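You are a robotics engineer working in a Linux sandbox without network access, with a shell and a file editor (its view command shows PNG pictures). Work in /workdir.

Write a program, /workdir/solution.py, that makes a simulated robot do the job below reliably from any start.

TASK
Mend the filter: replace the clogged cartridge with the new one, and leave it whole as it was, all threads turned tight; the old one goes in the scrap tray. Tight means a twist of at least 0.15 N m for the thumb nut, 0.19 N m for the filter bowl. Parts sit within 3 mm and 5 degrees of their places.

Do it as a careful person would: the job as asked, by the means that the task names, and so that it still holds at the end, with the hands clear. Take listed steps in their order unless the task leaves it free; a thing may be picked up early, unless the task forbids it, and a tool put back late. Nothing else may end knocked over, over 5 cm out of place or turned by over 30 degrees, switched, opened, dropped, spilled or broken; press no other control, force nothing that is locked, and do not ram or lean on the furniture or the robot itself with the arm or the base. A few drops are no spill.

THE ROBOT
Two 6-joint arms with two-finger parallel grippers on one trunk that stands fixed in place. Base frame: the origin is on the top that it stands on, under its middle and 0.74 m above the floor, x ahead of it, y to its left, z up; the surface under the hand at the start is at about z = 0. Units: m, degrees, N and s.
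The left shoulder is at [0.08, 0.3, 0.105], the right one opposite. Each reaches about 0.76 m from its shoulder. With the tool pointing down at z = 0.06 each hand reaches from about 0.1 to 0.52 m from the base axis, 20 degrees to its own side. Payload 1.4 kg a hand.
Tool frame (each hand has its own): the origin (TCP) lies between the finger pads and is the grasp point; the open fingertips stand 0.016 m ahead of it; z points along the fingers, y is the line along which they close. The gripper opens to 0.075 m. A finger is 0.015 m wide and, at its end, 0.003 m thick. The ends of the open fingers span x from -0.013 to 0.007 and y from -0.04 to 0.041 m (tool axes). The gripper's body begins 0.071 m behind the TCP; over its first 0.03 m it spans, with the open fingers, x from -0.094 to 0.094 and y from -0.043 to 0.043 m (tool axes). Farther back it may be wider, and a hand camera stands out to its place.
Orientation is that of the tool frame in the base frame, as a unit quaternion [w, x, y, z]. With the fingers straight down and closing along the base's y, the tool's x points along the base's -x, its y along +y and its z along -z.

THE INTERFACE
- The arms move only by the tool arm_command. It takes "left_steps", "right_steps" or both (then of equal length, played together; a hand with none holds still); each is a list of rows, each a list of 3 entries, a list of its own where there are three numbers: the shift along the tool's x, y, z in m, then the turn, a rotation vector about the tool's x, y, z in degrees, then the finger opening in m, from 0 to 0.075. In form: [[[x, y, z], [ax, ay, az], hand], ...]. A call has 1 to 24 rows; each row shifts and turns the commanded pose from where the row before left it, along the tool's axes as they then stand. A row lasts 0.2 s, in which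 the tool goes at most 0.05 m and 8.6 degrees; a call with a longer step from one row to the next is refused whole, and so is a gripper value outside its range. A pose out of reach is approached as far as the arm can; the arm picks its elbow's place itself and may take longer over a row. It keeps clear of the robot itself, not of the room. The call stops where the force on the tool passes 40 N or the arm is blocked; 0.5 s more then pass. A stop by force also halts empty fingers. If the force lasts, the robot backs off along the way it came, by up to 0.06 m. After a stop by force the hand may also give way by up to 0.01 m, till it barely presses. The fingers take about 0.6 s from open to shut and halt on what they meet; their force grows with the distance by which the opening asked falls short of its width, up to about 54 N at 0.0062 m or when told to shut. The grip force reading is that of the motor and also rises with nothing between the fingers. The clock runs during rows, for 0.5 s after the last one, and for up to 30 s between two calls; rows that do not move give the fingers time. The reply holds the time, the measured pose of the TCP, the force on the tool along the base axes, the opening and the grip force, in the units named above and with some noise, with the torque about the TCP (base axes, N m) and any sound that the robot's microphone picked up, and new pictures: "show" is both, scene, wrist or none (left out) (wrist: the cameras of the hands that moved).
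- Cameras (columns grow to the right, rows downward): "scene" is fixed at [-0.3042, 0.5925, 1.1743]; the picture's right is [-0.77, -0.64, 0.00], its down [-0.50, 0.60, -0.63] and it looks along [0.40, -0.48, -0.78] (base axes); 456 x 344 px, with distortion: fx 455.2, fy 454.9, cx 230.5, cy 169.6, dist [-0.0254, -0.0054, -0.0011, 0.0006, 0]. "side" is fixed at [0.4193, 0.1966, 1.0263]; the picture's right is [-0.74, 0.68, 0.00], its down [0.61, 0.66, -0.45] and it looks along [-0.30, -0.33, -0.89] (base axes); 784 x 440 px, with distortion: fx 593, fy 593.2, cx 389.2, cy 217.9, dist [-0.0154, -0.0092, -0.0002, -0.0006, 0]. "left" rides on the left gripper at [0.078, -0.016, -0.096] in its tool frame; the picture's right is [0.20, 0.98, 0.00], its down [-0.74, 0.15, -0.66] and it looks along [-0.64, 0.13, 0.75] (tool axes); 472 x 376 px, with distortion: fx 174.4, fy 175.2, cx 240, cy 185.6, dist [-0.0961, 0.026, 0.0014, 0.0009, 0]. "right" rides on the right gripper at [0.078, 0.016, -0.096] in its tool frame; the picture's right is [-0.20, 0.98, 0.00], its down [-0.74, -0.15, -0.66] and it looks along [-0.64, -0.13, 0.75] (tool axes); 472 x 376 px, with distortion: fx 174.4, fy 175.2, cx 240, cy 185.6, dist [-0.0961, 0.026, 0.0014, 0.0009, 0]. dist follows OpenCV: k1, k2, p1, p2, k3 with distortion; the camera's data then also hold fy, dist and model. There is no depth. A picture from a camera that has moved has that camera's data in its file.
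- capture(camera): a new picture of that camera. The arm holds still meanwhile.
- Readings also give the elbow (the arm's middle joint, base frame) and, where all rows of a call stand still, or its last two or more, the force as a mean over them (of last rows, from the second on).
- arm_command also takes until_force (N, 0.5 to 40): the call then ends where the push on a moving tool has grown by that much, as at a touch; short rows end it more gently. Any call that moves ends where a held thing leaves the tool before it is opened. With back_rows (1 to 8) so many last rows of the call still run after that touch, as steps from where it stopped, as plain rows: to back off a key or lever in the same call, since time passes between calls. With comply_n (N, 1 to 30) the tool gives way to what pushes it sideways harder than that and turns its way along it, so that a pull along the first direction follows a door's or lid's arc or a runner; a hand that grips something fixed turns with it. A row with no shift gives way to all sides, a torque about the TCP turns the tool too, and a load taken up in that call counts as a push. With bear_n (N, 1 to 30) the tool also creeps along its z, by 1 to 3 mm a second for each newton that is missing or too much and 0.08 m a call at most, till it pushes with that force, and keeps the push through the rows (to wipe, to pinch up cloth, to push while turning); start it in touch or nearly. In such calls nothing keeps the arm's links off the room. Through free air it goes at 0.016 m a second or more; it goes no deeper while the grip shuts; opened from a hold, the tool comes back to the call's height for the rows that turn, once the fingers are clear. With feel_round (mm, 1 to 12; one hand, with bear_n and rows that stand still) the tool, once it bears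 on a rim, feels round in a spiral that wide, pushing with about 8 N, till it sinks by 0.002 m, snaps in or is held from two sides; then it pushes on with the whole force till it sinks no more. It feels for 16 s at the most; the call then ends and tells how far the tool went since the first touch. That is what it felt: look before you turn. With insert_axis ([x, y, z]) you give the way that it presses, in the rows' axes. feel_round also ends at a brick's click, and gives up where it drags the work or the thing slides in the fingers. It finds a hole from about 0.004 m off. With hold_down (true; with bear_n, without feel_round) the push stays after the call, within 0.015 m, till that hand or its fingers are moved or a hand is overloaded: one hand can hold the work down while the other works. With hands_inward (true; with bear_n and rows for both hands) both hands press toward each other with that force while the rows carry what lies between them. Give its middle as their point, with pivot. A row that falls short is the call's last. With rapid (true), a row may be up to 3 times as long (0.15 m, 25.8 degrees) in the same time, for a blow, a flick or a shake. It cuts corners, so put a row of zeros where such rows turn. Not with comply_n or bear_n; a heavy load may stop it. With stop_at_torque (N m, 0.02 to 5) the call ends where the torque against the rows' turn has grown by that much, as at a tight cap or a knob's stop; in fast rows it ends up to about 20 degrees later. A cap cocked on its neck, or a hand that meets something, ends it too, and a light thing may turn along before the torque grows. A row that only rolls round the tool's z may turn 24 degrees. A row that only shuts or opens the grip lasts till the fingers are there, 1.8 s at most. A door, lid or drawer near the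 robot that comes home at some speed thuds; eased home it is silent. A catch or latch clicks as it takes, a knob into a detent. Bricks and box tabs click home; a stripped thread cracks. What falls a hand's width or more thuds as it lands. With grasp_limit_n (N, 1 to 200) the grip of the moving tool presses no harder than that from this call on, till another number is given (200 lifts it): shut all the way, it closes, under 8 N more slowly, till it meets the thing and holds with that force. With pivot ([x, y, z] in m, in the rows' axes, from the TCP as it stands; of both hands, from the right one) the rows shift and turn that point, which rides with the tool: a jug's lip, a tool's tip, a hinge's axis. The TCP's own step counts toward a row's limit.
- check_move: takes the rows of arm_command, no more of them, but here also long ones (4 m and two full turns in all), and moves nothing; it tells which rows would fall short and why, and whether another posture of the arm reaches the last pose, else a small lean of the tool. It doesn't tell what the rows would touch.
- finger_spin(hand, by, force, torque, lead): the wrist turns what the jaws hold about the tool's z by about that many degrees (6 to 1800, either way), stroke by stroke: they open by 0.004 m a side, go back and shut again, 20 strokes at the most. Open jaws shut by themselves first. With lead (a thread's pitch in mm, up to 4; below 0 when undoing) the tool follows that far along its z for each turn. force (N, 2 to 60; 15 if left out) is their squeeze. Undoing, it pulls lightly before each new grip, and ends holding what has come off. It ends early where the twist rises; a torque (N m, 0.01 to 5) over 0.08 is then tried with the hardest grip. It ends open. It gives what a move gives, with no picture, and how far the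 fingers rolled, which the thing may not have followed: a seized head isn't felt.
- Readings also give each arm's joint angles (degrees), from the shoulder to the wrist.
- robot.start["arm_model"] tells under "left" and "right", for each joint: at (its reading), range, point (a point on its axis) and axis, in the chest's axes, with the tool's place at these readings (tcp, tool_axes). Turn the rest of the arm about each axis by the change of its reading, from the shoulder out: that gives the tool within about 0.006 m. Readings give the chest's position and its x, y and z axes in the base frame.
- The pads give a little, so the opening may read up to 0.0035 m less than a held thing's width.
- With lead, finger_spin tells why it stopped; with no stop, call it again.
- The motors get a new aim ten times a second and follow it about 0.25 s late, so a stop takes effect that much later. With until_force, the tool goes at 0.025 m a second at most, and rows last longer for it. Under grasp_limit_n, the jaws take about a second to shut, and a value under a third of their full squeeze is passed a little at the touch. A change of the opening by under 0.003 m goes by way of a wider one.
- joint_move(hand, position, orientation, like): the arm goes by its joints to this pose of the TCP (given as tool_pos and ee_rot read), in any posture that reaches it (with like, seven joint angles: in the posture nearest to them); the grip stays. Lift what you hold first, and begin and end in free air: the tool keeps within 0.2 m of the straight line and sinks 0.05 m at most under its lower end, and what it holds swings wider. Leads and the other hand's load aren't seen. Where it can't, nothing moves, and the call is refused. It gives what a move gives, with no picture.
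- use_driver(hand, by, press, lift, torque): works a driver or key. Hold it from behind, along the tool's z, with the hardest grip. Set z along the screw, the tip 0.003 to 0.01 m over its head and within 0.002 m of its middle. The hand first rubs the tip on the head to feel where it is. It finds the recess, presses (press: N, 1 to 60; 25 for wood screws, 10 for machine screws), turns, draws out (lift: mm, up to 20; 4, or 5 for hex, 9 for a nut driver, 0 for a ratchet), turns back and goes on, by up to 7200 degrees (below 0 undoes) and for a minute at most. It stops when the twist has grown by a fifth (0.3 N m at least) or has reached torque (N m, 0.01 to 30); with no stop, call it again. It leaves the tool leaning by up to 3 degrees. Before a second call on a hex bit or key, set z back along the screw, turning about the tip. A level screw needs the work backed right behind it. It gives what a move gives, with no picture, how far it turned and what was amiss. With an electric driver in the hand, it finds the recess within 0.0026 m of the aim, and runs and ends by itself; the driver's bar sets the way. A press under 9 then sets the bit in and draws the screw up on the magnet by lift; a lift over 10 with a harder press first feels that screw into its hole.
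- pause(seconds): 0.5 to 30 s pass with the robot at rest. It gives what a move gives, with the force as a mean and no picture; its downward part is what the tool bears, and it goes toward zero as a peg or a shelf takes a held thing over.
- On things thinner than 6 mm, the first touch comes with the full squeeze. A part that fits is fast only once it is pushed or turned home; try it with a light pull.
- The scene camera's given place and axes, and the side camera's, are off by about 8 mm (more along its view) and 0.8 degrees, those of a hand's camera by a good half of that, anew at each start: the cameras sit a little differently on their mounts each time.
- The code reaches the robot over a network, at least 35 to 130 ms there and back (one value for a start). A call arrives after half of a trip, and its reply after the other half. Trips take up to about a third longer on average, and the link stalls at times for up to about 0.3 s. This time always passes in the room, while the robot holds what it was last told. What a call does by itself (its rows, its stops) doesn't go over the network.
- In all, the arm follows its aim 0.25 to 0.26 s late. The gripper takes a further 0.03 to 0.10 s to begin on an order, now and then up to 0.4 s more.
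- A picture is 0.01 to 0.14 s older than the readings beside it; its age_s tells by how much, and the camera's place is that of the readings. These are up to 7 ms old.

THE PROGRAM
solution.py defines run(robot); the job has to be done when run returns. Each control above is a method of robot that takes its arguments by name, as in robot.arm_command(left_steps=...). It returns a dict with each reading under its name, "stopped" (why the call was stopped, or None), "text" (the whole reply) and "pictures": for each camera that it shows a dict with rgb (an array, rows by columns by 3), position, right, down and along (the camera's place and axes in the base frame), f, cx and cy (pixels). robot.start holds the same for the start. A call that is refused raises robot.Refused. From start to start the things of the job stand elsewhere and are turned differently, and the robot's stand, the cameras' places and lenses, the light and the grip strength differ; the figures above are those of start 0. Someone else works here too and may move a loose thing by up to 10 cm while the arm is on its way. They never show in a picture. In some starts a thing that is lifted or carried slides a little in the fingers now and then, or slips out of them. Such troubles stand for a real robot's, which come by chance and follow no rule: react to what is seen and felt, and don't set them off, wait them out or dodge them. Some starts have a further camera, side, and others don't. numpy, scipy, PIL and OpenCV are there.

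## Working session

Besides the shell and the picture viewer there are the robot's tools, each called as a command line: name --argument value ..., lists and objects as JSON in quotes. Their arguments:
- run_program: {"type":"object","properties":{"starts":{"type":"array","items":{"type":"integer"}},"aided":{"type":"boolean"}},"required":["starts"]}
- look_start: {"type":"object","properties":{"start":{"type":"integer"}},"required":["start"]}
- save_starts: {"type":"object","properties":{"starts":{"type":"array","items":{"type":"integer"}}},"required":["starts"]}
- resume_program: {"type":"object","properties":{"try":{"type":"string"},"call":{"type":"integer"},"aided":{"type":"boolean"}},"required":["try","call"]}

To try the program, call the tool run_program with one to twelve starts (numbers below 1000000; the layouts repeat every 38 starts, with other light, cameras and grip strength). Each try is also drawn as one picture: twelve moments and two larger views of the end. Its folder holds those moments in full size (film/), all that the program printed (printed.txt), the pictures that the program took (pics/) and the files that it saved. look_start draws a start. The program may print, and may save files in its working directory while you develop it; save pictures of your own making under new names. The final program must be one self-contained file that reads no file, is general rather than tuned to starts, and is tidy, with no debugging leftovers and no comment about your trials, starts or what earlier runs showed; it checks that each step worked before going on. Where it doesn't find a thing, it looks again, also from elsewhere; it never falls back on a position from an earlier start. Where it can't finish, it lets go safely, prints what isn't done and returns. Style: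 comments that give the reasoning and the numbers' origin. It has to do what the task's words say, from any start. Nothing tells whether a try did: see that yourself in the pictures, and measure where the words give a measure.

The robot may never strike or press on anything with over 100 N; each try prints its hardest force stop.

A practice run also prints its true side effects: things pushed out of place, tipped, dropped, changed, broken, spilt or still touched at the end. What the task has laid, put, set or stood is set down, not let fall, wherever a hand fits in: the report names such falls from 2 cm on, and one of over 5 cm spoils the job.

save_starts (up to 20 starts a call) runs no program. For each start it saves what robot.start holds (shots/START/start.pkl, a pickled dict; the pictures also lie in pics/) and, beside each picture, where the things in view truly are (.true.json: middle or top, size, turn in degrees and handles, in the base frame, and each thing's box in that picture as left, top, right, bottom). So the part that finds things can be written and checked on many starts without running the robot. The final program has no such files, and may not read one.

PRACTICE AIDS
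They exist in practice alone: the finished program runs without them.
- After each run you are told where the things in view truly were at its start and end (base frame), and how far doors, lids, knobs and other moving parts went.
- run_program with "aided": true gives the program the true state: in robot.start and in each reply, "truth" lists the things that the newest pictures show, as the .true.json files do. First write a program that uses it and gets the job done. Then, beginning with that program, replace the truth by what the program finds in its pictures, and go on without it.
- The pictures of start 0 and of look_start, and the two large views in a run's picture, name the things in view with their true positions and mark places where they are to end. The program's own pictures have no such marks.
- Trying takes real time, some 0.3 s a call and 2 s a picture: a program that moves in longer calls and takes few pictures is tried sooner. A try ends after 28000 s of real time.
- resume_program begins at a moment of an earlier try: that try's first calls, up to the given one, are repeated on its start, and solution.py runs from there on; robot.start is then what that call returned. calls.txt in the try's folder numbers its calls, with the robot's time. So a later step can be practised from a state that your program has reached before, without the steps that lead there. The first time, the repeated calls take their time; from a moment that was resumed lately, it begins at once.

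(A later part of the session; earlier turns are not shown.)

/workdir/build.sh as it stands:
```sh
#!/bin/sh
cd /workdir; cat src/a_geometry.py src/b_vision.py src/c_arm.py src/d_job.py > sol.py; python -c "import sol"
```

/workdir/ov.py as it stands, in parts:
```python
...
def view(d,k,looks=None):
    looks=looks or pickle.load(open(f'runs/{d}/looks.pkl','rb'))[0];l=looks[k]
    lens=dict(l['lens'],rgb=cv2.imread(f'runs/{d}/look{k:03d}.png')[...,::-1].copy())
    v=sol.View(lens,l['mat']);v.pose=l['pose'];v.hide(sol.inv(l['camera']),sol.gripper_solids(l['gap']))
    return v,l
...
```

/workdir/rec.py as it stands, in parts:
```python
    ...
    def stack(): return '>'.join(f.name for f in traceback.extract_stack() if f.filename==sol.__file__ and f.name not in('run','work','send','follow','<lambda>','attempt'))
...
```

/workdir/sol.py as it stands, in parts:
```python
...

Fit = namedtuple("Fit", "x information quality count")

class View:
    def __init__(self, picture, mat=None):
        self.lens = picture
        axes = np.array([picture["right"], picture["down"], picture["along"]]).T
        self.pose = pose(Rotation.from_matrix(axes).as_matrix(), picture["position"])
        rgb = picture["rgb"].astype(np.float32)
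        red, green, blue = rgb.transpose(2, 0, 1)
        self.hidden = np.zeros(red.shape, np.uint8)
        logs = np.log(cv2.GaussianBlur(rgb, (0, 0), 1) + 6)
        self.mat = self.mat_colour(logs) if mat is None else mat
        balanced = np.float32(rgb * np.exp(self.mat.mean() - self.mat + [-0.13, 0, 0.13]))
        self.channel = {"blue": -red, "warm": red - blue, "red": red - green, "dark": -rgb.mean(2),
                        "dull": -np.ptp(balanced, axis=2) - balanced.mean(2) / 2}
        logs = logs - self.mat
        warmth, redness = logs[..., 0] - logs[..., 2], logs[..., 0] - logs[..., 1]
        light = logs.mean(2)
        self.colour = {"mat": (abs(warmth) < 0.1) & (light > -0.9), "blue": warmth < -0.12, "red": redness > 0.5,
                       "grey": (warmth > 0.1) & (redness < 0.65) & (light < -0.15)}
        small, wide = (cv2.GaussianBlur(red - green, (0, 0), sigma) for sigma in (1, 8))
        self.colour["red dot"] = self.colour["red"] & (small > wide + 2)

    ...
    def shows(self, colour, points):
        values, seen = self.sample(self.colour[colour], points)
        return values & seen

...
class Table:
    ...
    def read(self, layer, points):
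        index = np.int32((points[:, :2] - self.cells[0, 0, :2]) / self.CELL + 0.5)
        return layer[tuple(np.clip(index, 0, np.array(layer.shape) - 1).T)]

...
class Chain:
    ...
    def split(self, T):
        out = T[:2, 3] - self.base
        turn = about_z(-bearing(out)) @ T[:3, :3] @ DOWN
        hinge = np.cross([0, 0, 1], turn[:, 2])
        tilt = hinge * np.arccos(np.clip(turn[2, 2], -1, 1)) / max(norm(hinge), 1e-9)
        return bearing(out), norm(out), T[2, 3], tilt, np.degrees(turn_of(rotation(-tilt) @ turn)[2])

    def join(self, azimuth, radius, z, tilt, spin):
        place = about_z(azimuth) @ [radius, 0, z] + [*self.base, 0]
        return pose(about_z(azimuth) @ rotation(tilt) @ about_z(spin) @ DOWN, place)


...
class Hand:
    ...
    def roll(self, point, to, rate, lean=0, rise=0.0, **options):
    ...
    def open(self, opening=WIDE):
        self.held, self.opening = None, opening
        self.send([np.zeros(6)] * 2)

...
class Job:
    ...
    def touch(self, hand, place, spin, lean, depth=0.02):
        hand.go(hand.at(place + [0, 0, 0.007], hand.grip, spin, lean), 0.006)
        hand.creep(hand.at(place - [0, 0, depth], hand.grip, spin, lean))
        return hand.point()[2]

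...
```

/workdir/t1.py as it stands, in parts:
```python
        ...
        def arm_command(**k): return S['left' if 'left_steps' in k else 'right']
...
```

```bash
cd /workdir && cp sol.py bak/sol_043.py && rm -rf bak/src_043 && cp -r src bak/src_043 && cat > src/a_geometry.py <<'E'
"""Mend the filter: bowl and thumb nut off, clogged cartridge into the scrap tray, new one on, nut and bowl tight.

The arms' readings are off by millimetres and degrees, but the nut finds its thread only within about a millimetre. So
the filter's base, which is screwed to the table, serves as a landmark: each picture of a hand camera is matched against
a model of it, and the match corrects a model of that arm's errors. What a picture tells poorly is felt by touch. Each
step checks its outcome; after a mishap the part is looked for anew and the step is taken up from where it stands.

Units are m, degrees, N and N m; rotation vectors are in radians. A pose is a 4 x 4 matrix, in the base frame unless
said otherwise. The sizes of the filter, its parts, the tray and the fingers' outline were measured in pictures of the
hand cameras; the limits of rows and the other figures of the gripper come from the robot's description.
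"""

from collections import namedtuple
from contextlib import suppress
from copy import copy
from itertools import product

import cv2
import numpy as np
from numpy.linalg import inv, norm
from scipy.spatial.transform import Rotation


class Unfinished(Exception):
    """The job cannot go on."""


class Mishap(Exception):
    """A step went wrong in a way that a fresh look and another go can mend."""


# ---------------------------------------------------------------------------------------------------------- geometry


def rotation(vector):
    return Rotation.from_rotvec(vector).as_matrix()


def turn_of(matrix):
    return Rotation.from_matrix(matrix).as_rotvec()


def about_y(degrees):
    return rotation([0, np.radians(degrees), 0])


def about_z(degrees):
    return rotation([0, 0, np.radians(degrees)])


def pose(turn=np.eye(3), place=(0, 0, 0)):
    T = np.eye(4)
    T[:3, :3], T[:3, 3] = turn, place
    return T


def shift(x, y, z):
    return pose(place=(x, y, z))


def twist(six):
    """The pose for a shift and a rotation vector, which is the form of a row too."""
    return pose(rotation(six[3:]), six[:3])


def untwist(T):
    return np.r_[T[:3, 3], turn_of(T[:3, :3])]


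def apply(T, points):
    return points @ T[:3, :3].T + T[:3, 3]


def bearing(vector):
    return np.degrees(np.arctan2(vector[1], vector[0]))


def spread(*sigmas):
    """The covariance of independent errors with these standard deviations."""
    return np.diag(np.square(np.hstack(sigmas)))


def ring(radius, z, count=40):
    angles = np.arange(count) * 2 * np.pi / count
    return np.c_[radius * np.cos(angles), radius * np.sin(angles), np.full(count, z)]


def cylinder(radius, bottom, top, count=40):
    """A convex solid, given like all solids here by its corners."""
    return np.r_[ring(radius, bottom, count), ring(radius, top, count)]


def box(xs, ys, zs):
    """All combinations of these coordinates: the corners of a box, or a grid."""
    return np.array([[x, y, z] for x in xs for y in ys for z in zs])


# ------------------------------------------------------------------------------------------------ what things are like

DOWN = np.diag([-1.0, 1.0, -1.0])  # the tool's axes with the fingers straight down
WIDE = 0.075  # the widest opening
TIP, PAD = 0.016, 0.010  # ahead of the TCP: the fingertips, and the place on the pads that takes a part
FREE = TIP - PAD + 0.015  # an empty hand is steered by a point 15 mm beyond its fingertips, which keeps them clear
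PLATE, PLATE_TOP = (0.085, 0.0548), 0.00725  # the filter's blue plate: half length, half width, thickness
NECK_TOP, SHOULDER, STUD_TOP = 0.052, 0.095, 0.106  # heights of the bowl's neck, the stud's shoulder and its thread
TRAY_FLOOR, TRAY_RIM = 0.004, 0.035
SAFE = 0.15  # things are carried at this height, 24 mm over the shut filter


def filter_model():
    """The filter as convex solids, the nearer first, each with the channel in which its outline shows.

    The bowl's room has no channel: what stands there changes, so it only hides what lies behind it.
    """
    # The metal block, 75.6 x 68.2 x 34.8 mm, with its edges rounded by 5.4 mm.
    arc = np.radians(np.linspace(0, 90, 4))
    corner = 0.0054 * np.array([[np.cos(a) * np.cos(b), np.cos(a) * np.sin(b), np.sin(a)] for a in arc for b in arc])
    block = np.concatenate([(corner + [0.0324, 0.0287, 0.012]) * signs for signs in box((-1, 1), (-1, 1), (-1, 1))])
    model = [(cylinder(0.0275, 0.042, 0.126), None), (block + [0, 0, 0.0246], "warm")]
    # A brass hexagon and nozzle at either end, and the heads of the four screws in the plate.
    for sign in (-1, 1):
        for radius, near, far, count in ((0.009, 0.0378, 0.0483, 6), (0.00624, 0.0483, 0.068, 20)):
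            model.append((cylinder(radius, sign * near, sign * far, count)[:, [2, 0, 1]] + [0, 0, 0.0253], "warm"))
    for screw in box((-0.0781, 0.0781), (-0.048, 0.048), [0]):
        model.append((cylinder(0.0039, PLATE_TOP, 0.0089, 16) + screw, "warm"))
    return model + [(box((-PLATE[0], PLATE[0]), (-PLATE[1], PLATE[1]), (0, PLATE_TOP)), "blue")]


FILTER = filter_model()

# A finger's outline as its hand camera sees it (mm, tool axes, y from the pad's face): down the inner edge to the tip
# and up the outer one.
FINGER = np.array([[-58.8, 2.9, -43], [-5.55, -0.5, 16], [6.9, 3.06, 16], [7.15, 7.4, -9.7], [7.3, 23.2, -48]]) / 1000


def gripper_solids(opening):
    """The fingers and their rail, a little enlarged, to blank them out of the hand camera's picture."""
    tip = box((-0.006, 0.0075), (0, 0.003), [0.019])
    middle = box((-0.029, 0.0075), (0, 0.0076), [-0.0097])
    root = box((-0.063, 0.0075), (0, 0.028), (-0.048, -0.068))
    fingers = [(piece + [0, opening / 2, 0]) * [1, sign, 1]
               for sign in (-1, 1) for piece in (np.r_[tip, middle], np.r_[middle, root])]
    return fingers + [box((-0.06, 0.009), (-0.068, 0.068), (-0.064, -0.09)),
                      box((-0.08, 0.02), (-0.06, 0.06), (-0.08, -0.13))]


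def gripper_hull(opening):
    """Points on the fingers, the body, the camera and the wrist, to judge how much room the hand needs."""
    outer = opening / 2
    return np.r_[box([0], (-outer - 0.003, outer + 0.003), [TIP]),
                 box((-0.03, 0.007), (-outer - 0.008, 0, outer + 0.008), [-0.01]),
                 box((-0.06, 0.007), (-outer - 0.025, 0, outer + 0.025), [-0.048]),
                 box(np.linspace(-0.094, 0.094, 7), (-0.043, 0, 0.043), [-0.071]),
                 box((-0.094, 0.11), (-0.043, 0, 0.043), [-0.11]), cylinder(0.05, -0.16, -0.21, 6)]


def held_at(height, lean=0):
    """A grip: the tool's pose, from the foot of a standing part, with the pads at that height on it."""
    return pose(about_y(-lean) @ DOWN, (0, 0, height)) @ shift(0, 0, -PAD)


def upright(T):
    return T[2, 2] > 0.5


Thread = namedtuple("Thread", "pitch twist")


class Part:
    """A round part of the filter, with its frame in the middle of its foot.

    width is what the fingers span, hold the height at which they take it and squeeze their force. On the filter its
    foot rests at the height seat, and is free from the height entry on. A part with a band is clear above that height.
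    It is either on the filter (level is its foot's height), or loose (pose), or else in a hand or lost.
    """

    def __init__(self, name, radius, height, width, hold, squeeze, seat, entry, thread=None, colour="grey", band=None):
        self.name, self.radius, self.height, self.width = name, radius, height, width
        self.hold, self.squeeze, self.seat, self.entry, self.thread = hold, squeeze, seat, entry, thread
        self.colour, self.band, self.clear = colour, band or height, band is not None
        self.opening = min(WIDE, width + 0.03)  # 15 mm a side is more than the hand can be off
        self.solid = cylinder(radius, 0, height, 20)
        # model is for fitting outlines; core lies well inside what shows in the part's colour, round its middle.
        if self.clear:
            self.model = [(cylinder(width / 2 - 0.001, band, height), None), (cylinder(radius, 0, band), "dark")]
            self.core = ring(0.92 * radius, 0, 16)
        else:
            self.model = [(cylinder(radius, 0, height), "dull" if colour == "grey" else "red")]
            self.core = cylinder(0.7 * radius, -0.4 * height, 0.4 * height, 8)
        self.flip = pose(about_y(180), (0, 0, height))
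        # A threaded part goes on one way up only; a cartridge's ends are alike.
        self.pose, self.level, self.top_known = None, seat, thread is not None

    def middle(self, T=None):
        return apply(self.pose if T is None else T, np.array([0, 0, self.height / 2]))


E
cat > astcmp.py <<'E'
import ast,sys,difflib
def load(p):
    t=ast.parse(open(p).read())
    for n in ast.walk(t):
        if isinstance(n,(ast.Module,ast.ClassDef,ast.FunctionDef)) and ast.get_docstring(n) is not None: n.body=n.body[1:] or [ast.Pass()]
    return ast.unparse(t).split('\n')
d=list(difflib.unified_diff(load(sys.argv[1]),load('sol.py'),lineterm='',n=0));print('\n'.join(x[:200] for x in d) or 'same code')
for k,l in enumerate(open('sol.py').read().split('\n'),1):
    if len(l)>120: print('long',k,len(l),l[:60])
E
./build.sh; python astcmp.py bak/sol_043.py
```

```text
same code
```

```bash
cd /workdir && cat > src/b_vision.py <<'E'
# ------------------------------------------------------------------------------------------------------------ seeing

# quality is the share of the outline that lies on a clear edge: 0.7 and more for the real thing in plain view, seldom
# over 0.55 for a chance match. count is the number of outline points.
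Fit = namedtuple("Fit", "x information quality count")


class View:
    """One picture, with the means to find things in it and to fit their outlines."""

    def __init__(self, picture, mat=None):
        self.lens = picture
        axes = np.array([picture["right"], picture["down"], picture["along"]]).T
        self.pose = pose(Rotation.from_matrix(axes).as_matrix(), picture["position"])
        rgb = picture["rgb"].astype(np.float32)
        red, green, blue = rgb.transpose(2, 0, 1)
        self.hidden = np.zeros(red.shape, np.uint8)
        # Brightness and colour cast differ between cameras, so colours are judged by their ratio to that of the
        # table's blue-grey mat. The 6 grey levels keep the grain of dark places from counting as colour.
        logs = np.log(cv2.GaussianBlur(rgb, (0, 0), 1) + 6)
        self.mat = self.mat_colour(logs) if mat is None else mat
        balanced = np.float32(rgb * np.exp(self.mat.mean() - self.mat + [-0.13, 0, 0.13]))  # the mat's own tint is 0.13
        # In each channel one kind of thing is brighter than its surroundings, so its outline is a fall outward.
        self.channel = {"blue": -red, "warm": red - blue, "red": red - green, "dark": -rgb.mean(2),
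                        "dull": -np.ptp(balanced, axis=2) - balanced.mean(2) / 2}
        # The limits lie between the colours of mat (lit or in shadow), plate, grey parts, and tray and nut.
        logs = logs - self.mat
        warmth, redness = logs[..., 0] - logs[..., 2], logs[..., 0] - logs[..., 1]
        light = logs.mean(2)
        self.colour = {"mat": (abs(warmth) < 0.1) & (light > -0.9), "blue": warmth < -0.12, "red": redness > 0.5,
                       "grey": (warmth > 0.1) & (redness < 0.65) & (light < -0.15)}
        # The nut is as red as the tray; even there it stands out from the ring of shade round it.
        small, wide = (cv2.GaussianBlur(red - green, (0, 0), sigma) for sigma in (1, 8))
        self.colour["red dot"] = self.colour["red"] & (small > wide + 2)

    def mat_colour(self, logs):
        """The mat is the bluest of the large things on the table; the plate, bluer still, takes up less than 20 %."""
        samples, seen = self.sample(logs, box(np.arange(0.1, 0.4, 0.01), np.arange(-0.5, 0.5, 0.01), [0]))
        samples = samples[seen]
        warmth = samples[:, 0] - samples[:, 2]
        return np.median(samples[abs(warmth - np.percentile(warmth, 20)) < 0.08], 0)

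    def pixels(self, points):
        """OpenCV's lens model, for points in the camera's frame. Its series is held where the picture is long left."""
        lens = self.lens
        depth = np.maximum(points[..., 2], 1e-4)
        x, y = points[..., 0] / depth, points[..., 1] / depth
        k1, k2, p1, p2, k3 = lens["dist"]
        r2 = np.minimum(x * x + y * y, 9)
        k = 1 + r2 * (k1 + r2 * (k2 + r2 * k3))
        return np.stack([lens["f"] * (x * k + 2 * p1 * x * y + p2 * (r2 + 2 * x * x)) + lens["cx"],
                         lens["fy"] * (y * k + p1 * (r2 + 2 * y * y) + 2 * p2 * x * y) + lens["cy"]], -1)

    @staticmethod
    def lookup(image, uv, hidden):
        size = np.array(hidden.shape[::-1])
        column, row = np.moveaxis(np.clip(uv + 0.5, 0, size - 1).astype(int), -1, 0)
        return image[row, column], ((uv > 3) & (uv < size - 4)).all(-1) & (hidden[row, column] == 0)

    def sample(self, image, points):
        """The image's values where these points of the room show, and whether they are in view."""
        local = apply(inv(self.pose), points)
        values, seen = self.lookup(image, self.pixels(local), self.hidden)
        return values, seen & (local[..., 2] > 0.4 * norm(local, axis=-1))

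    def shows(self, colour, points):
        values, seen = self.sample(self.colour[colour], points)
        return values & seen

    def outline(self, corners, step=2.0):
        """Points step pixels apart on the outline of a convex solid, and its direction there (camera's frame)."""
        corners = corners[corners[:, 2] > 0.01]
        if len(corners) < 3:
            return np.zeros((0, 3)), np.zeros((0, 3))
        hull = corners[cv2.convexHull(np.float32(corners[:, :2] / corners[:, 2:]), returnPoints=False)[:, 0]]
        sides = np.roll(hull, -1, 0) - hull
        lengths = np.minimum(norm(self.pixels(hull + sides) - self.pixels(hull), axis=1), 500) + 1e-9
        ends = np.r_[0, np.cumsum(lengths)]
        along = np.arange(step / 2, ends[-1], step)
        side = np.searchsorted(ends, along) - 1
        return hull[side] + sides[side] * ((along - ends[side]) / lengths[side])[:, None], sides[side]

    def normals(self, points, directions):
        uv = self.pixels(points)
        normals = (self.pixels(points + directions * 0.01) - uv)[:, ::-1] * [1, -1]
        return uv, normals / (norm(normals, axis=1, keepdims=True) + 1e-12)

    def paint(self, mask, outline):
        """Mark an outline's inside, and 2 pixels of blur round it. OpenCV takes the corners in 16ths of a pixel."""
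        if len(outline) > 2:
            polygon = np.int32(np.clip(self.pixels(outline), -2000, 2000) * 16)
            cv2.fillPoly(mask, [polygon], 1, shift=4)
            cv2.polylines(mask, [polygon], True, 1, 4, shift=4)

    def hide(self, T, solids):
        for solid in solids:
            self.paint(self.hidden, self.outline(apply(T, solid), 4.0)[0])

    def edges(self, channel, uv, normals, reach):
        """Along each normal, the place and the height of the steepest fall within reach pixels, the nearer favoured.

        Three lines side by side even out the grain; a parabola through the peak gives a fraction of a pixel.
        """
        steps = np.arange(-reach - 1.5, reach + 1.51, 0.5)
        across = normals[:, ::-1] * [1, -1]
        grid = (uv[:, None, None] + steps[:, None, None] * normals[:, None, None]
                + np.array([-1, 0, 1])[:, None] * across[:, None, None])
        grid = np.float32(grid).reshape(len(uv), -1, 2)
        profile = cv2.remap(self.channel[channel], grid[..., 0], grid[..., 1], cv2.INTER_CUBIC,
                            borderMode=cv2.BORDER_REPLICATE).reshape(len(uv), -1, 3).mean(2)
        fall = (profile[:, :-4] + 1.5 * profile[:, 1:-3] - 1.5 * profile[:, 3:-1] - profile[:, 4:]) / 2.5
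        before, here, after, steps = fall[:, :-2], fall[:, 1:-1], fall[:, 2:], steps[3:-3]
        peaks = here * (here >= before) * (here >= after)
        best = np.arange(len(uv)), np.argmax(peaks * np.exp(-0.5 * (steps / reach) ** 2), 1)
        curve = np.minimum(before[best] - 2 * here[best] + after[best], -1e-6)
        offsets = steps[best[1]] + np.clip(0.25 * (before[best] - after[best]) / curve, -0.25, 0.25)
        return uv + normals * offsets[:, None], peaks[best]

    def tracer(self, model):
        """A function that pairs the visible outline of the model, at a pose before the camera, with edges near it."""
        def trace(T, reach):
            hidden, found = self.hidden.copy(), []
            for solid, channel in model:
                points, directions = self.outline(apply(T, solid))
                if channel and len(points):
                    uv, normals = self.normals(points, directions)
                    seen = self.lookup(hidden, uv, hidden)[1]
                    if seen.any():
                        found.append((apply(inv(T), points[seen]), normals[seen],
                                      *self.edges(channel, uv[seen], normals[seen], reach)))
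                self.paint(hidden, points)
            return [np.concatenate(column) for column in zip(*found)]
        return trace

    def finger_tracer(self, opening):
        """The same for the straight stretches of the fingers' outline; their rounded corners are left out."""
        points, directions = [], []
        for sign in (-1, 1):
            corner = (FINGER + [0, opening / 2, 0]) * [1, sign, 1]
            for a, b, first, last, count in ((0, 1, 0.22, 0.82, 24), (2, 3, 0.2, 0.7, 8), (3, 4, 0.1, 0.88, 28)):
                points += [corner[a] + t * (corner[b] - corner[a]) for t in np.linspace(first, last, count)]
                directions += [(corner[b] - corner[a]) * sign] * count
        points, directions = np.array(points), np.array(directions)

        def trace(T, reach):
            uv, normals = self.normals(apply(T, points), directions @ T[:3, :3].T)
            return points, normals, *self.edges("dark", uv, normals, reach)
        return trace

    def fit(self, trace, place, prior, reaches, start=None):
        """Find the x near 0 (covariance prior) at which the pose place(x) lays the outline on the edges.

        The edges are sought within ever fewer pixels (reaches), and stray ones count less and less.
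        """
        stiffness = inv(prior)
        x = np.zeros(len(prior)) if start is None else start
        for reach in reaches:
            found = trace(place(x), reach)
            if not found or len(found[0]) < 10:
                return Fit(x, 0 * prior, 0.0, 0)
            points, normals, uv, strength = found
            sure = np.clip((strength - 3) / 10, 0, 1)  # a fall of 3 grey levels is mere grain

            def misses(x):
                return ((self.pixels(apply(place(x), points)) - uv) * normals).sum(1)

            for tolerance in (0.5 * reach, 0.25 * reach, 0.25 * reach):
                miss = misses(x)
                slope = np.array([misses(x + 1e-5 * unit) - miss for unit in np.eye(len(x))]).T / 1e-5
                weight = sure / (1 + (miss / tolerance) ** 2)
                information = slope.T @ (slope * weight[:, None])
                x = x - np.linalg.solve(information + stiffness, slope.T @ (weight * miss) + stiffness @ x)
        return Fit(x, information, np.mean((abs(misses(x)) < 0.8) * sure), len(points))

    def best_fit(self, trace, place, prior, reaches, tries, enough):
        """A fit may lock on to the wrong edges, so begin at scattered poses till one is good enough."""
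        random, fits = np.random.default_rng(0), []
        for start in [np.zeros(len(prior)), *random.multivariate_normal(np.zeros(len(prior)), prior, tries - 1)]:
            fits.append(self.fit(trace, place, prior, reaches, start))
            if fits[-1].quality > enough:
                break
        return max(fits, key=lambda fit: fit.quality)

    def fit_part(self, part, T, prior, reaches=(5, 3, 2, 2)):
        def place(x):
            return pose(rotation(x[3:]) @ T[:3, :3], T[:3, 3] + x[:3])

        to_camera = inv(self.pose)
        fit = self.fit(self.tracer(part.model), lambda x: to_camera @ place(x), prior, reaches)
        return place(fit.x), fit

    def spot_plate(self):
        """A first guess (score, x, y, yaw) at the filter: blue on the plate round the block, and none just beyond."""
        cell = 0.004
        xs, ys = np.arange(0, 0.64, cell), np.arange(-0.56, 0.56, cell)
        blue = np.float32(self.shows("blue", box(xs, ys, [0.007]))).reshape(len(xs), len(ys))
        around = np.arange(-30, 31) * cell
        guesses = []
        for yaw in range(0, 180, 10):
            x, y, _ = abs(box(around, around, [0]) @ about_z(yaw)).T
            beyond = np.maximum(x - PLATE[0], y - PLATE[1])
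            kernel = (beyond < 0) * ((x > 0.038) | (y > 0.034)) - 1.0 * (beyond > 0.004) * (beyond < 0.02)
            score = cv2.filter2D(blue, -1, np.float32(kernel / (kernel > 0).sum()).reshape(len(around), -1))
            i, j = np.unravel_index(score.argmax(), score.shape)
            guesses.append((score[i, j], xs[i], ys[j], np.radians(yaw)))
        return max(guesses)

    def spot_part(self, part, turns, grid):
        """Up to six distinct guesses (score, pose) at a part that rests on the grid, turned in one of these ways.

        The score is the share of the part's colour inside it, less the share on a ring 8 mm outside its outline. What
        is out of view counts as somewhat less than even.
        """
        def share(points, unseen):
            values, seen = self.sample(self.colour[part.colour], points)
            return np.where(seen, values, unseen).mean(1)

        grid = grid + [0, 0, part.band / 2 if upright(turns[0]) else part.radius]
        spots = []
        for turn in turns:
            core = part.core @ turn.T
            places = grid[share(grid[:, None] + core[::5], 0) > 0.2]
            rays = places - self.pose[:3, 3]
            across = np.cross(rays, [1e-6, 0, 1])
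            sideways = [way / norm(way, axis=1, keepdims=True) for way in (across, np.cross(rays, across))]
            ways = ring(1, 0, 12)[:, :2] @ np.stack(sideways, 1)
            along = ways @ turn[:, 2:]
            extent = part.band / 2 * abs(along) + part.radius * np.sqrt(abs(1 - along ** 2))
            score = share(places[:, None] + core, 0.4) - share(places[:, None] + ways * (extent + 0.008), 0.3)
            spots += [(score[k], places[k], turn) for k in np.flatnonzero(score > 0.45)]
        spots.sort(key=lambda spot: -spot[0])
        guesses = []
        while spots and len(guesses) < 6:
            score, place, turn = spots[0]
            guesses.append((score, pose(turn, place) @ shift(0, 0, -part.band / 2)))
            spots = [spot for spot in spots
                     if norm(spot[1] - place) > 2 * part.radius or abs(spot[2][:, 2] @ turn[:, 2]) < 0.8]
        return guesses

    def wall_contrast(self, part, T):
        """How plainly (grey levels) the clear wall shows at this pose; it tells which way a lying bowl points."""
        wall = cylinder(part.width / 2, part.band, part.height)
        points, directions = self.outline(apply(inv(self.pose) @ T, wall))
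        beyond = apply(inv(T) @ self.pose, points)[:, 2] > part.band + 0.01
        uv, normals = self.normals(points[beyond], directions[beyond])
        seen = self.lookup(self.hidden, uv, self.hidden)[1]
        if seen.sum() < 10:
            return 0
        return np.median(np.maximum(*[self.edges("dark", uv[seen], sign * normals[seen], 2)[1] for sign in (1, -1)]))


class Table:
    """A map of the table. A cell is bare where the mat was seen, and low where the mat or the tray was.

    Any other cell may hold something tall, so no obstacle has to be recognised in order to be kept clear of.
    """

    CELL = 0.005
    XS, YS = np.arange(-0.25, 0.8, CELL), np.arange(-0.85, 0.85, CELL)  # all that a hand works over

    def __init__(self):
        self.cells = box(self.XS, self.YS, [0]).reshape(len(self.XS), len(self.YS), 3)
        self.bare = np.zeros(self.cells.shape[:2], bool)
        self.low = self.bare.copy()

    def patches(self, view, colour):
        """The cells of this colour. Grazing rays are too unsure, and patches under 9 x 9 cm may be printed matter."""
        rays = view.pose[:3, 3] - self.cells
        shown = view.shows(colour, self.cells) & (rays[..., 2] > 0.4 * norm(rays, axis=-1))
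        shown = cv2.morphologyEx(np.uint8(shown), cv2.MORPH_OPEN, np.ones((3, 3)))
        _, labels, stats, _ = cv2.connectedComponentsWithStats(shown, connectivity=4)
        return (labels > 0) & (stats[labels, cv2.CC_STAT_AREA] * self.CELL ** 2 > 0.008)

    def note(self, view):
        mat, red = self.patches(view, "mat"), self.patches(view, "red")
        self.bare = (self.bare | mat) & ~red  # the tray is loose: the latest sight of it counts
        self.low |= mat | red

    def within(self, place, radius):
        return norm(self.cells[..., :2] - place[:2], axis=-1) < radius

    def read(self, layer, points):
        index = np.int32((points[:, :2] - self.cells[0, 0, :2]) / self.CELL + 0.5)
        return layer[tuple(np.clip(index, 0, np.array(layer.shape) - 1).T)]

    def depth(self, mask):
        """How far inside the mask each cell lies."""
        return cv2.distanceTransform(np.pad(np.uint8(mask), 1), cv2.DIST_L2, 5)[1:-1, 1:-1] * self.CELL

    def tray_in(self, view):
        """The tray's middle, and how far it is from the rim. Red at both heights leaves out the walls' parallax."""
        floor = view.shows("red", self.cells) & view.shows("red", self.cells + [0, 0, TRAY_RIM])
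        depth = self.depth(cv2.morphologyEx(np.uint8(floor), cv2.MORPH_CLOSE, np.ones((3, 3))))
        middle = self.cells[depth > depth.max() - 0.003]
        return depth.max(), middle[norm(middle - middle.mean(0), axis=1).argmin()] + [0, 0, TRAY_FLOOR]

    def gauge(self, pillars):
        """A function that tells how far points keep from what may be tall, and from anything at all.

        pillars (place, radius, top) are the known things; they account for the cells under them and close by.
        """
        known = np.any([self.within(place, radius + 0.015) for place, radius, _ in pillars], 0)
        low, bare = (self.depth(mask | known) - self.depth(~(mask | known)) for mask in (self.low, self.bare))

        def room(points):
            z = points[:, 2]
            to_wall = abs(self.read(bare, points) + 0.01) - 0.01  # the tray's wall lies in its outer 20 mm
            # The leaflet stands like a tent and leans back by 1 in 3; half of that is counted on.
            gaps = [self.read(low, points) + z / 6, np.maximum(to_wall, z - TRAY_RIM)]
            gaps += [np.maximum(norm(points[:, :2] - place[:2], axis=1) - radius, z - top)
                     for place, radius, top in pillars]
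            return np.min(gaps[0]), np.min(gaps)
        return room


E
./build.sh; python astcmp.py bak/sol_043.py
```

```text
same code
```

```bash
cd /workdir && cat > src/c_arm.py <<'E'
# ------------------------------------------------------------------------------------------------------------ moving


class Chain:
    """The kinematics of one arm, from the model that the robot gives of itself."""

    MOVING = [0, 1, 3, 4, 5, 6]  # seven angles are read, but the third is fixed

    def __init__(self, start, side):
        model, chest = start["arm_model"][side], np.array(start["chest position"])
        self.home_angles, self.limits, axes = (np.array(model[key])[self.MOVING] for key in ("at", "range", "axis"))
        self.axes = axes / norm(axes, axis=1, keepdims=True)
        self.points = np.array(model["point"])[self.MOVING] + chest
        self.home = pose(Rotation.from_matrix(np.array(model["tool_axes"]).T).as_matrix(), model["tcp"] + chest)
        self.base = self.points[0, :2]

    def forward(self, angles):
        """The tool's pose and the Jacobian."""
        T, axes, points = np.eye(4), [], []
        turns = rotation(self.axes * np.radians(angles - self.home_angles)[:, None])
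        for turn, axis, point in zip(turns, self.axes, self.points):
            axes.append(T[:3, :3] @ axis)
            points.append(apply(T, point))
            T = T @ pose(turn, point - turn @ point)
        T = T @ self.home
        return T, np.c_[np.cross(axes, T[:3, 3] - points), axes].T

    def inverse(self, T, angles=None):
        """The angles for a pose, elbow up, by damped Newton steps; and how far the nearest joint is from its limit."""
        if angles is None:
            azimuth, _, _, _, spin = self.split(T)
            angles = np.array([azimuth * np.sign(self.axes[0, 2]), 0, 100, 80, 90, spin * np.sign(self.axes[5, 2])])
        scale = np.array([1, 1, 1, 0.2, 0.2, 0.2])  # a turn counts as its sweep at the hand's length
        for _ in range(25):
            now, jacobian = self.forward(angles)
            miss = scale * np.r_[T[:3, 3] - now[:3, 3], turn_of(T[:3, :3] @ now[:3, :3].T)]
            if norm(miss) < 3e-4:
                return angles, np.min([angles - self.limits[:, 0], self.limits[:, 1] - angles])
            jacobian *= scale[:, None]
            step = np.degrees(jacobian.T @ np.linalg.solve(jacobian @ jacobian.T + 1e-5 * np.eye(6), miss))
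            angles = angles + step * min(1, 25 / abs(step).max())
        return angles, -np.inf

    def split(self, T):
        """A pose as azimuth and radius from the arm's base, height, tilt and spin.

        These are close to the joints' own motions: a way that is straight in them never winds the wrist past its limit.
        """
        out = T[:2, 3] - self.base
        turn = about_z(-bearing(out)) @ T[:3, :3] @ DOWN
        hinge = np.cross([0, 0, 1], turn[:, 2])
        tilt = hinge * np.arccos(np.clip(turn[2, 2], -1, 1)) / max(norm(hinge), 1e-9)
        return bearing(out), norm(out), T[2, 3], tilt, np.degrees(turn_of(rotation(-tilt) @ turn)[2])

    def join(self, azimuth, radius, z, tilt, spin):
        place = about_z(azimuth) @ [radius, 0, z] + [*self.base, 0]
        return pose(about_z(azimuth) @ rotation(tilt) @ about_z(spin) @ DOWN, place)


class Belief:
    """The state of a Kalman filter: the filter's x, y and yaw, and for each arm six joint offsets and a local error.

    The local error (a twist of the tool) takes up what the offsets do not explain, near the latest picture's posture.
    """

    # Standard deviations, from a calibration of these arms against their hand cameras. The wrist's joints make up most
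    # of the 2 to 6 degrees by which the tool is said to be off.
    OFFSETS = np.radians([0.35, 0.3, 0.55, 2.8, 1.2, 2.2])
    LOCAL = np.r_[[0.0012] * 3, np.radians([0.35] * 3)]

    def __init__(self):
        self.state = np.zeros(27)
        self.cov = spread(0.04, 0.04, 0.15, *[self.OFFSETS, self.LOCAL] * 2)

    def filter_pose(self, state=None):
        x, y, yaw = (self.state if state is None else state)[:3]
        return pose(rotation([0, 0, yaw]), (x, y, 0))

    def axis(self, z):
        """The point at this height on the filter's axis."""
        return np.r_[self.state[:2], z]


class Hand:
    """One arm with its gripper and camera.

    It is steered by its work point: the foot of the held part, or a point beyond the empty fingers. grip is the tool's
    pose seen from there, and slant the held part's, if that does not stand upright. A spin turns the hand about the
    vertical, from the arm's own plane; a lean tips the fingers away from the arm's base.
    """

    # From the same calibration: the joints give way (degrees per N m) under the hand's weight, unseen by the motors.
    GIVE = np.array([0, 0.13, 0, 0.88, 1.3, 0])
    WEIGHT = np.array([0, 0, -10.0])

    def __init__(self, robot, side, belief):
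        self.robot, self.side, self.belief = robot, side, belief
        self.sign = 1 if side == "left" else -1
        first = 3 if side == "left" else 15
        self.offsets, self.local = slice(first, first + 6), slice(first + 6, first + 12)
        self.chain = Chain(robot.start, side)
        self.home_slope = self.chain.forward(self.chain.home_angles)[1][:3]
        foot = self.chain.points[0]
        self.stand = pose(about_y(-0.97), foot - about_y(-0.97) @ foot)  # calibrated: the arm's foot tips back
        self.take(robot.start)
        self.aim, self.fixed_at, self.fixes = self.reading, self.angles, 0  # aim: what the reading should be
        self.camera = self.mat = self.held = None
        self.camera_quality = -1
        self.opening, self.squeeze = WIDE, None
        # taken is the held part's pose in the tool's frame as last made sure of; slid is how far it has moved there.
        self.grip, self.slant, self.taken, self.slid = held_at(FREE), np.eye(4), None, 0

    # Where the hand is.

    def take(self, reply):
        w, x, y, z = reply[self.side + "_ee_rot"]
        self.reading = pose(Rotation.from_quat([x, y, z, w]).as_matrix(), reply[self.side + "_tool_pos"])
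        self.angles = np.array(reply[self.side + "_joint angles"])[Chain.MOVING]
        self.gap = reply[self.side + "_opening"]
        self.torque = np.dot(reply[self.side + "_ft_torque"], -self.reading[:3, 2])  # positive against tightening
        self.reply = reply

    def nearness(self, angles):
        """The local error holds within some 25 degrees of the posture in which it was seen."""
        return np.exp(-0.5 * (norm(angles - self.fixed_at) / 25) ** 2)

    def error(self, angles, state):
        """The tool's true pose, seen from the pose that is read.

        The weight acts 0.1 m behind the TCP. By the calibration the offsets leave the TCP's place in the home posture
        as it is, and the fingers lie 1.7 mm along x from where they are read.
        """
        T, jacobian = self.chain.forward(angles)
        load = jacobian.T @ np.r_[self.WEIGHT, np.cross(-0.1 * T[:3, 2], self.WEIGHT)]
        bent = self.chain.forward(angles + np.degrees(state[self.offsets]) + self.GIVE * load)[0]
        bent[:3, 3] -= self.home_slope @ state[self.offsets]
        return inv(T) @ self.stand @ bent @ shift(0.0017, 0, 0) @ twist(state[self.local] * self.nearness(angles))

    def tool(self, state=None):
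        return self.reading @ self.error(self.angles, self.belief.state if state is None else state)

    def point(self):
        return (self.tool() @ inv(self.grip))[:3, 3]

    def spin(self):
        return self.chain.split(self.tool())[4]

    def load(self):
        """The held part's pose in the tool's frame."""
        return inv(self.grip) @ self.slant

    # Where it can be.

    def plan(self, T):
        """The aim that truly brings the tool to T, and the joints' margin there."""
        aim, angles = T, None
        for _ in range(2):
            angles, _ = self.chain.inverse(aim, angles)
            aim = T @ inv(self.error(angles, self.belief.state))
        return aim, self.chain.inverse(aim, angles)[1]

    def reaches(self, T, margin=1.5):
        return self.plan(T)[1] > margin

    def stretch(self, point):
        """How many cm a point lies beyond the radius within which the hand can point down at carrying height."""
        return 100 * np.maximum(norm(point[..., :2] - self.chain.base, axis=-1) - 0.33, 0)

    def at(self, point, grip, spin=0, lean=0):
        """The tool's pose that puts the work point there."""
        return pose(about_z(bearing(point[:2] - self.chain.base)) @ about_y(-lean) @ about_z(spin), point) @ grip

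    def least_lean(self, point, grip, spin=0):
        """High up and far out the wrist cannot bend enough to point straight down."""
        for lean in range(0, 60, 2):
            if self.reaches(self.at(point, grip, spin, lean)):
                return lean
        raise Mishap(f"the {self.side} arm cannot reach {np.round(point, 2)}")

    def over(self, point, spin=0):
        return self.at(point, self.grip, spin, self.least_lean(point, self.grip, spin))

    def station(self, azimuth, radius=0.17, z=0.22, lean=15, spin=0):
        """A pose drawn in near the arm's base: out of the way, and with a wide view. The azimuth counts outward."""
        return self.chain.join(self.sign * azimuth, radius, z, np.radians([0, -lean, 0]), spin)

    def feasible(self, aim):
        """This aim, leaning just enough to be within the joints' limits."""
        azimuth = bearing(aim[:2, 3] - self.chain.base)
        for lean in range(0, 30):
            leaning = pose(about_z(azimuth) @ about_y(-lean) @ about_z(-azimuth) @ aim[:3, :3], aim[:3, 3])
            if self.chain.inverse(leaning)[1] > 0.5:
                return leaning
        return aim

    def path(self, start, T, step):
        """Aims about step apart from start to the true pose T, each within a row's limits (0.05 m, 8.6 degrees)."""
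        goal = self.plan(T)[0]
        first, last = self.chain.split(start), self.chain.split(goal)
        whole = untwist(inv(start) @ goal)
        count = int(max(norm(whole[:3]) / step, np.degrees(norm(whole[3:])) / 8)) + 1
        while count < 100:
            aims = [self.feasible(self.chain.join(*[a + (b - a) * k / count for a, b in zip(first, last)]))
                    for k in range(1, count + 1)]
            rows = np.array([untwist(inv(a) @ b) for a, b in zip([start] + aims, aims)])
            excess = max(norm(rows[:, :3], axis=1).max() / 0.045, np.degrees(norm(rows[:, 3:], axis=1).max()) / 8.5)
            if excess < 1:
                return aims
            count = int(count * excess) + 1
        raise Mishap(f"the {self.side} arm has no smooth way")

    def route(self, place, spin):
        """Poses on the way to above a place. A wide swing is made drawn in, where the hand sweeps over nothing tall."""
        here, base, stops = self.point(), self.chain.base, []
        if abs(bearing(here[:2] - base) - bearing(place[:2] - base)) > 15:
            for end, end_spin in ((here, np.clip(self.spin(), -100, 100)), (place, spin)):
                out = end[:2] - base
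                stops.append((base + out * np.clip(norm(out), 0.16, 0.2) / norm(out), end_spin))
        return [self.over(np.r_[xy, SAFE], spin) for xy, spin in stops + [(place[:2], spin)]]

    def has_way(self, grip, point, spin):
        """Ask the robot too, since only it knows how near its own body the arm may come."""
        trial, aims = copy(self), [self.aim]
        trial.grip = grip
        try:
            for T in trial.route(point, spin) + [self.at(point, grip, spin)]:
                aims += self.path(aims[-1], T, 0.04)
        except Mishap:
            return False
        rows = self.rows_through([aims[int(k)] for k in np.linspace(1, len(aims) - 1, 24)])
        return "fall short" not in self.robot.check_move(**{self.side + "_steps": self.steps(rows)})["text"]

    # Getting there.

    def steps(self, rows):
        return [[row[:3].tolist(), np.degrees(row[3:]).tolist(), self.opening] for row in rows]

    def rows_through(self, aims):
        return [untwist(inv(a) @ b) for a, b in zip([self.aim] + aims, aims)]

    def send(self, rows, **options):
        """Play the rows, and check that the arm followed and still holds its part. True if a torque stopped them."""
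        if self.squeeze:
            options["grasp_limit_n"] = self.squeeze
        stopped = None
        while rows and not stopped:
            try:
                self.take(self.robot.arm_command(**{self.side + "_steps": self.steps(rows[:24])}, **options))
                rows, stopped = rows[24:], self.reply["stopped"]
            except self.robot.Refused as refusal:
                stopped = str(refusal)
        # The soft joints trail by a centimetre at most. Far behind with no force to show for it, or after a stop,
        # the robot has given up the old aim and goes on from where it stands.
        behind = norm((self.reading - self.aim)[:3, 3]) > 0.025
        if stopped or (behind and norm(self.reply[self.side + "_contact_force"]) < 15):
            self.aim = self.reading
        # The pads give by 3.5 mm at most, so a narrower gap is empty.
        if self.held and (self.gap < self.held.width - 0.005 or "left the tool" in (stopped or "")):
            part, self.held = self.held, None
            raise Mishap(f"the {part.name} left the fingers")
        if stopped and "torque grew" not in stopped:
            raise Mishap(stopped)
        if behind and not stopped:
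            raise Mishap(f"the {self.side} arm was held back")
        return stopped

    def follow(self, aims, **options):
        rows, self.aim = self.rows_through(aims), aims[-1]
        return self.send(rows, **options)

    def go(self, T, step=0.025, **options):
        self.follow(self.path(self.aim, T, step), **options)

    def settle(self, tolerance=0.001, tries=6):
        """Friction stops the tool short of its aim: command what is missing on top, unless it rests on something."""
        pressed = 0
        for _ in range(tries):
            miss = untwist(inv(self.reading) @ self.aim)
            if pressed > 0.007 or (norm(miss[:3]) < tolerance and np.degrees(norm(miss[3:])) < 1.5):
                break
            self.send([np.clip(miss * np.r_[1, 1, 1, 0.4, 0.4, 0.4], -0.02, 0.02)])
            pressed += self.reading[2, 3] - self.aim[2, 3]

    def creep(self, T, step=0.0025):
        """Go down toward T till something carries the tool, and make up for sideways drift on the way.

        The force reading is mostly friction, so a touch is told by the tool staying above its aim: 5 mm at most in
        free air. With the arm's 0.9 N per mm, 7.5 mm is a press of a few newtons.
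        """
        first, goal = self.aim, self.plan(T)[0]
        whole = untwist(inv(first) @ goal)
        count = int(norm(whole[:3]) / step) + 1
        for k in range(1, count + 1):
            astray = np.clip((self.reading - self.aim)[:2, 3], -0.002, 0.002)
            self.aim = shift(*0.8 * astray, 0) @ self.aim
            self.follow([first @ twist(whole * k / count)])
            if self.reading[2, 3] - self.aim[2, 3] > 0.0075:
                break

    def ease(self):
        """Take the press off, so that the hand does not spring down when it lets go."""
        self.follow([shift(0, 0, np.clip(self.reading[2, 3] - self.aim[2, 3] - 0.001, 0, 0.045)) @ self.aim])

    def roll(self, point, to, rate, lean=0, rise=0.0, **options):
        """Turn to the spin to, by rate degrees a row, with the work point kept on its place as the wrist wobbles.

        A row of more than 8.6 degrees is taken only as a pure roll, that is with less than 2 mm of shift.
        """
        spin = self.chain.split(self.aim @ inv(self.reading) @ self.tool())[4]
        count = max(int(np.ceil(abs(to - spin) / rate)), 1)
        while True:
            shares = np.linspace(0, 1, count + 1)
            wanted = [self.at(point + [0, 0, rise * t], self.grip, spin + (to - spin) * t, lean) for t in shares]
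            places = np.array([self.plan(T)[0][:3, 3] for T in wanted])
            if abs(to - spin) < 8.5 * count or norm(np.diff(places, axis=0), axis=1).max() < 0.0019:
                break
            count += 2
        return self.follow([pose(self.aim[:3, :3] @ about_z((spin - to) * t), place)
                            for t, place in zip(shares, places)], **options)

    def rise(self):
        here = self.point()
        if here[2] < SAFE - 0.01:
            self.go(self.over(np.r_[here[:2], SAFE], np.clip(self.spin(), -100, 100)), 0.015)

    def travel(self, place, spin=0):
        self.rise()
        for T in self.route(place, spin):
            self.go(T)

    def retire(self, azimuth=15):
        """Up, in and only then round to a station."""
        self.open()
        self.free()
        self.rise()
        self.go(self.station(self.sign * bearing(self.point()[:2] - self.chain.base), 0.2, 0.2))
        self.go(self.station(azimuth))

    # The fingers.

    def open(self, opening=WIDE):
        self.held, self.opening = None, opening
        self.send([np.zeros(6)] * 2)

    def shut(self, part):
        self.opening, self.squeeze = 0.0, part.squeeze
        self.send([np.zeros(6)] * 2)
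        if abs(self.gap - part.width) > 0.004:  # the pads give by 3.5 mm at most
            raise Mishap(f"the fingers missed the {part.name}")
        self.held, self.slant, self.slid = part, np.eye(4), 0
        self.taken = self.load()

    def free(self):
        """Steer by the point beyond the empty fingers again."""
        self.grip = pose(self.grip[:3, :3], (0, 0, FREE)) @ shift(0, 0, -PAD)

    def tip(self, lean):
        """From now on carry the held part with the fingers at this lean, and steer by its lowest point."""
        load, turn = self.load(), held_at(0, lean)[:3, :3]
        solid = apply(load, self.held.solid) @ turn.T
        self.grip = pose(turn, -np.r_[solid.mean(0)[:2], solid[:, 2].min()])
        self.slant = self.grip @ load

    # The camera.

    def snap(self):
        """A picture at rest. The camera sits some 4 mm and half a degree off; the fingers in its view tell how."""
        self.send([np.zeros(6)], show="wrist")
        view = View(self.reply["pictures"][self.side], self.mat)
        self.mat = view.mat
        if self.camera_quality < 0.7 and not self.held:
            mount = inv(self.reading) @ view.pose
            fit = view.best_fit(view.finger_tracer(self.gap), lambda x: inv(mount @ twist(x)),
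                                spread(0.003, 0.003, 0.006, [0.006] * 3), (10, 8, 5, 3, 2, 2), 25, 0.7)
            if fit.quality > self.camera_quality:
                self.camera, self.camera_quality = mount @ twist(fit.x), fit.quality
        view.hide(inv(self.camera), gripper_solids(self.gap))
        view.pose = self.tool() @ self.camera
        return view

    def fix(self, view, tries=6):
        """Fit the filter in this picture and correct the belief by it. False if it does not show well enough."""
        belief = self.belief
        # As far as the arm has moved, the old local error is forgotten and a new one is allowed for.
        state, cov = belief.state.copy(), belief.cov.copy()
        near, old_at = self.nearness(self.angles), self.fixed_at
        state[self.local] *= near
        cov[self.local] *= near
        cov[:, self.local] *= near
        cov[self.local, self.local] += (1.2 - near ** 2) * spread(Belief.LOCAL)
        self.fixed_at = self.angles
        # The picture measures one thing: how the tool's pose before the filter deviates from the expected one.
        expected = inv(belief.filter_pose(state)) @ self.tool(state)

        def deviation(state):
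            return untwist(inv(expected) @ inv(belief.filter_pose(state)) @ self.tool(state))

        slope = np.array([deviation(state + 1e-5 * unit) for unit in np.eye(len(state))]).T / 1e-5
        prior = slope @ cov @ slope.T
        random, fits = np.random.default_rng(self.fixes), []
        for attempt in range(tries):
            start = random.multivariate_normal(np.zeros(6), prior) * (attempt > 0) * 0.8
            fits.append(view.fit(view.tracer(FILTER), lambda x: inv(expected @ twist(x) @ self.camera), prior,
                                 (8, 5, 3, 2, 2) if attempt or not self.fixes else (4, 3, 2, 2), start))
            if fits[-1].quality > 0.7 or fits[-1].count < 60:
                break
        fit = max(fits, key=lambda fit: fit.quality)
        # A poor match, a scrap of outline, or a deviation of over 6 sigma is not believed.
        if fit.quality < 0.58 or fit.count < 60 or fit.x @ inv(prior) @ fit.x > 40:
            self.fixed_at = old_at
            return False
        gain = cov @ slope.T @ inv(prior)
        for _ in range(3):
            state += gain @ (fit.x - deviation(state))
        belief.state, belief.cov = state, cov - gain @ (prior - inv(inv(prior) + fit.information)) @ gain.T
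        self.fixes += 1
        view.pose = self.tool() @ self.camera
        return True

    def find_filter(self, view, guess):
        """A fix from a rough guess at the filter, with all else in doubt again too."""
        belief = self.belief
        before = belief.state, belief.cov
        belief.state, belief.cov = np.r_[guess[1:], belief.state[3:]], belief.cov + Belief().cov
        if not self.fix(view, 30):
            belief.state, belief.cov = before
        return belief.state is not before[0]

    def feel_held(self, view):
        """Measure how the part sits between the fingers. They centre it along y, but it can slide and pivot."""
        def fit(start, prior):
            found = view.fit(view.tracer(self.held.model), lambda x: inv(self.camera) @ twist(x) @ start, prior,
                             (5, 3, 2, 2))
            return found.quality, twist(found.x) @ start

        quality, load = fit(self.taken, spread(0.0003, 0.0005, 0.002, 0.008, 0.015, 1e-4))
        if quality < 0.7:
            # Not where it was: seek it downward and up to 20 degrees aside, as far as the fingers can still hold it.
            loose = spread(0.003, 0.0007, 0.003, 0.015, 0.08, 1e-4)
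            down = self.tool()[:3, :3].T @ [0, 0, -1] * [1, 0, 1]
            slides = [way * (down + [aside, 0, 0]) for aside in (0, -0.2, 0.2, -0.4, 0.4)
                      for way in np.arange(0, self.held.height - self.held.hold + 0.012, 0.005)]
            better, slid = max((fit(shift(*slide) @ self.taken, loose) for slide in slides), key=lambda f: f[0])
            if better > max(quality + 0.2, 0.7):
                self.slid += norm((slid - self.taken)[:3, 3])
                quality, load, self.taken = better, slid, slid
        if quality > 0.4:
            self.grip = self.slant @ inv(load)

    def lies_at(self, z):
        """The held part's foot is felt to be at this height. A picture is unsure along its ray, so mend it that way."""
        held = self.tool() @ inv(self.grip)
        ray = held[:3, 3] - (self.tool() @ self.camera)[:3, 3]
        self.grip = inv(shift(*ray * (z - held[2, 3]) / ray[2]) @ held) @ self.tool()
        self.taken = self.load()


E
cat > astcmp.py <<'E'
import ast,sys,difflib
def load(p):
    t=ast.parse(open(p).read())
    for n in ast.walk(t):
        if isinstance(n,(ast.Module,ast.ClassDef,ast.FunctionDef)) and ast.get_docstring(n) is not None: n.body=n.body[1:] or [ast.Pass()]
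    for n in t.body:
        if isinstance(n,ast.ClassDef): n.body.sort(key=lambda f:getattr(f,'name',''))
    return ast.unparse(t).split('\n')
d=list(difflib.unified_diff(load(sys.argv[1]),load('sol.py'),lineterm='',n=0));print('\n'.join(x[:200] for x in d) or 'same code')
for k,l in enumerate(open('sol.py').read().split('\n'),1):
    if len(l)>120: print('long',k,len(l),l[:60])
E
./build.sh; python astcmp.py bak/sol_043.py; cat src/d_job.py | sed -n 196,345p | grep -n "put_aside\|def " | head -30
```

```text
same code
13:    def close_in(self, part, stance):
51:    def pick(self, part):
76:    def take(self, part):
81:    def parking(self, hand, part):
98:    def touch(self, hand, place, spin, lean, depth=0.02):
103:    def set_down(self, hand, place, spin):
118:    def carry(self, hand, place, spin, slack=np.inf):
126:    def park(self, hand, next_grip=None):
139:    def hover(self, hand, z, spin):
150:    def approach(self, hand, lean, spin):
```

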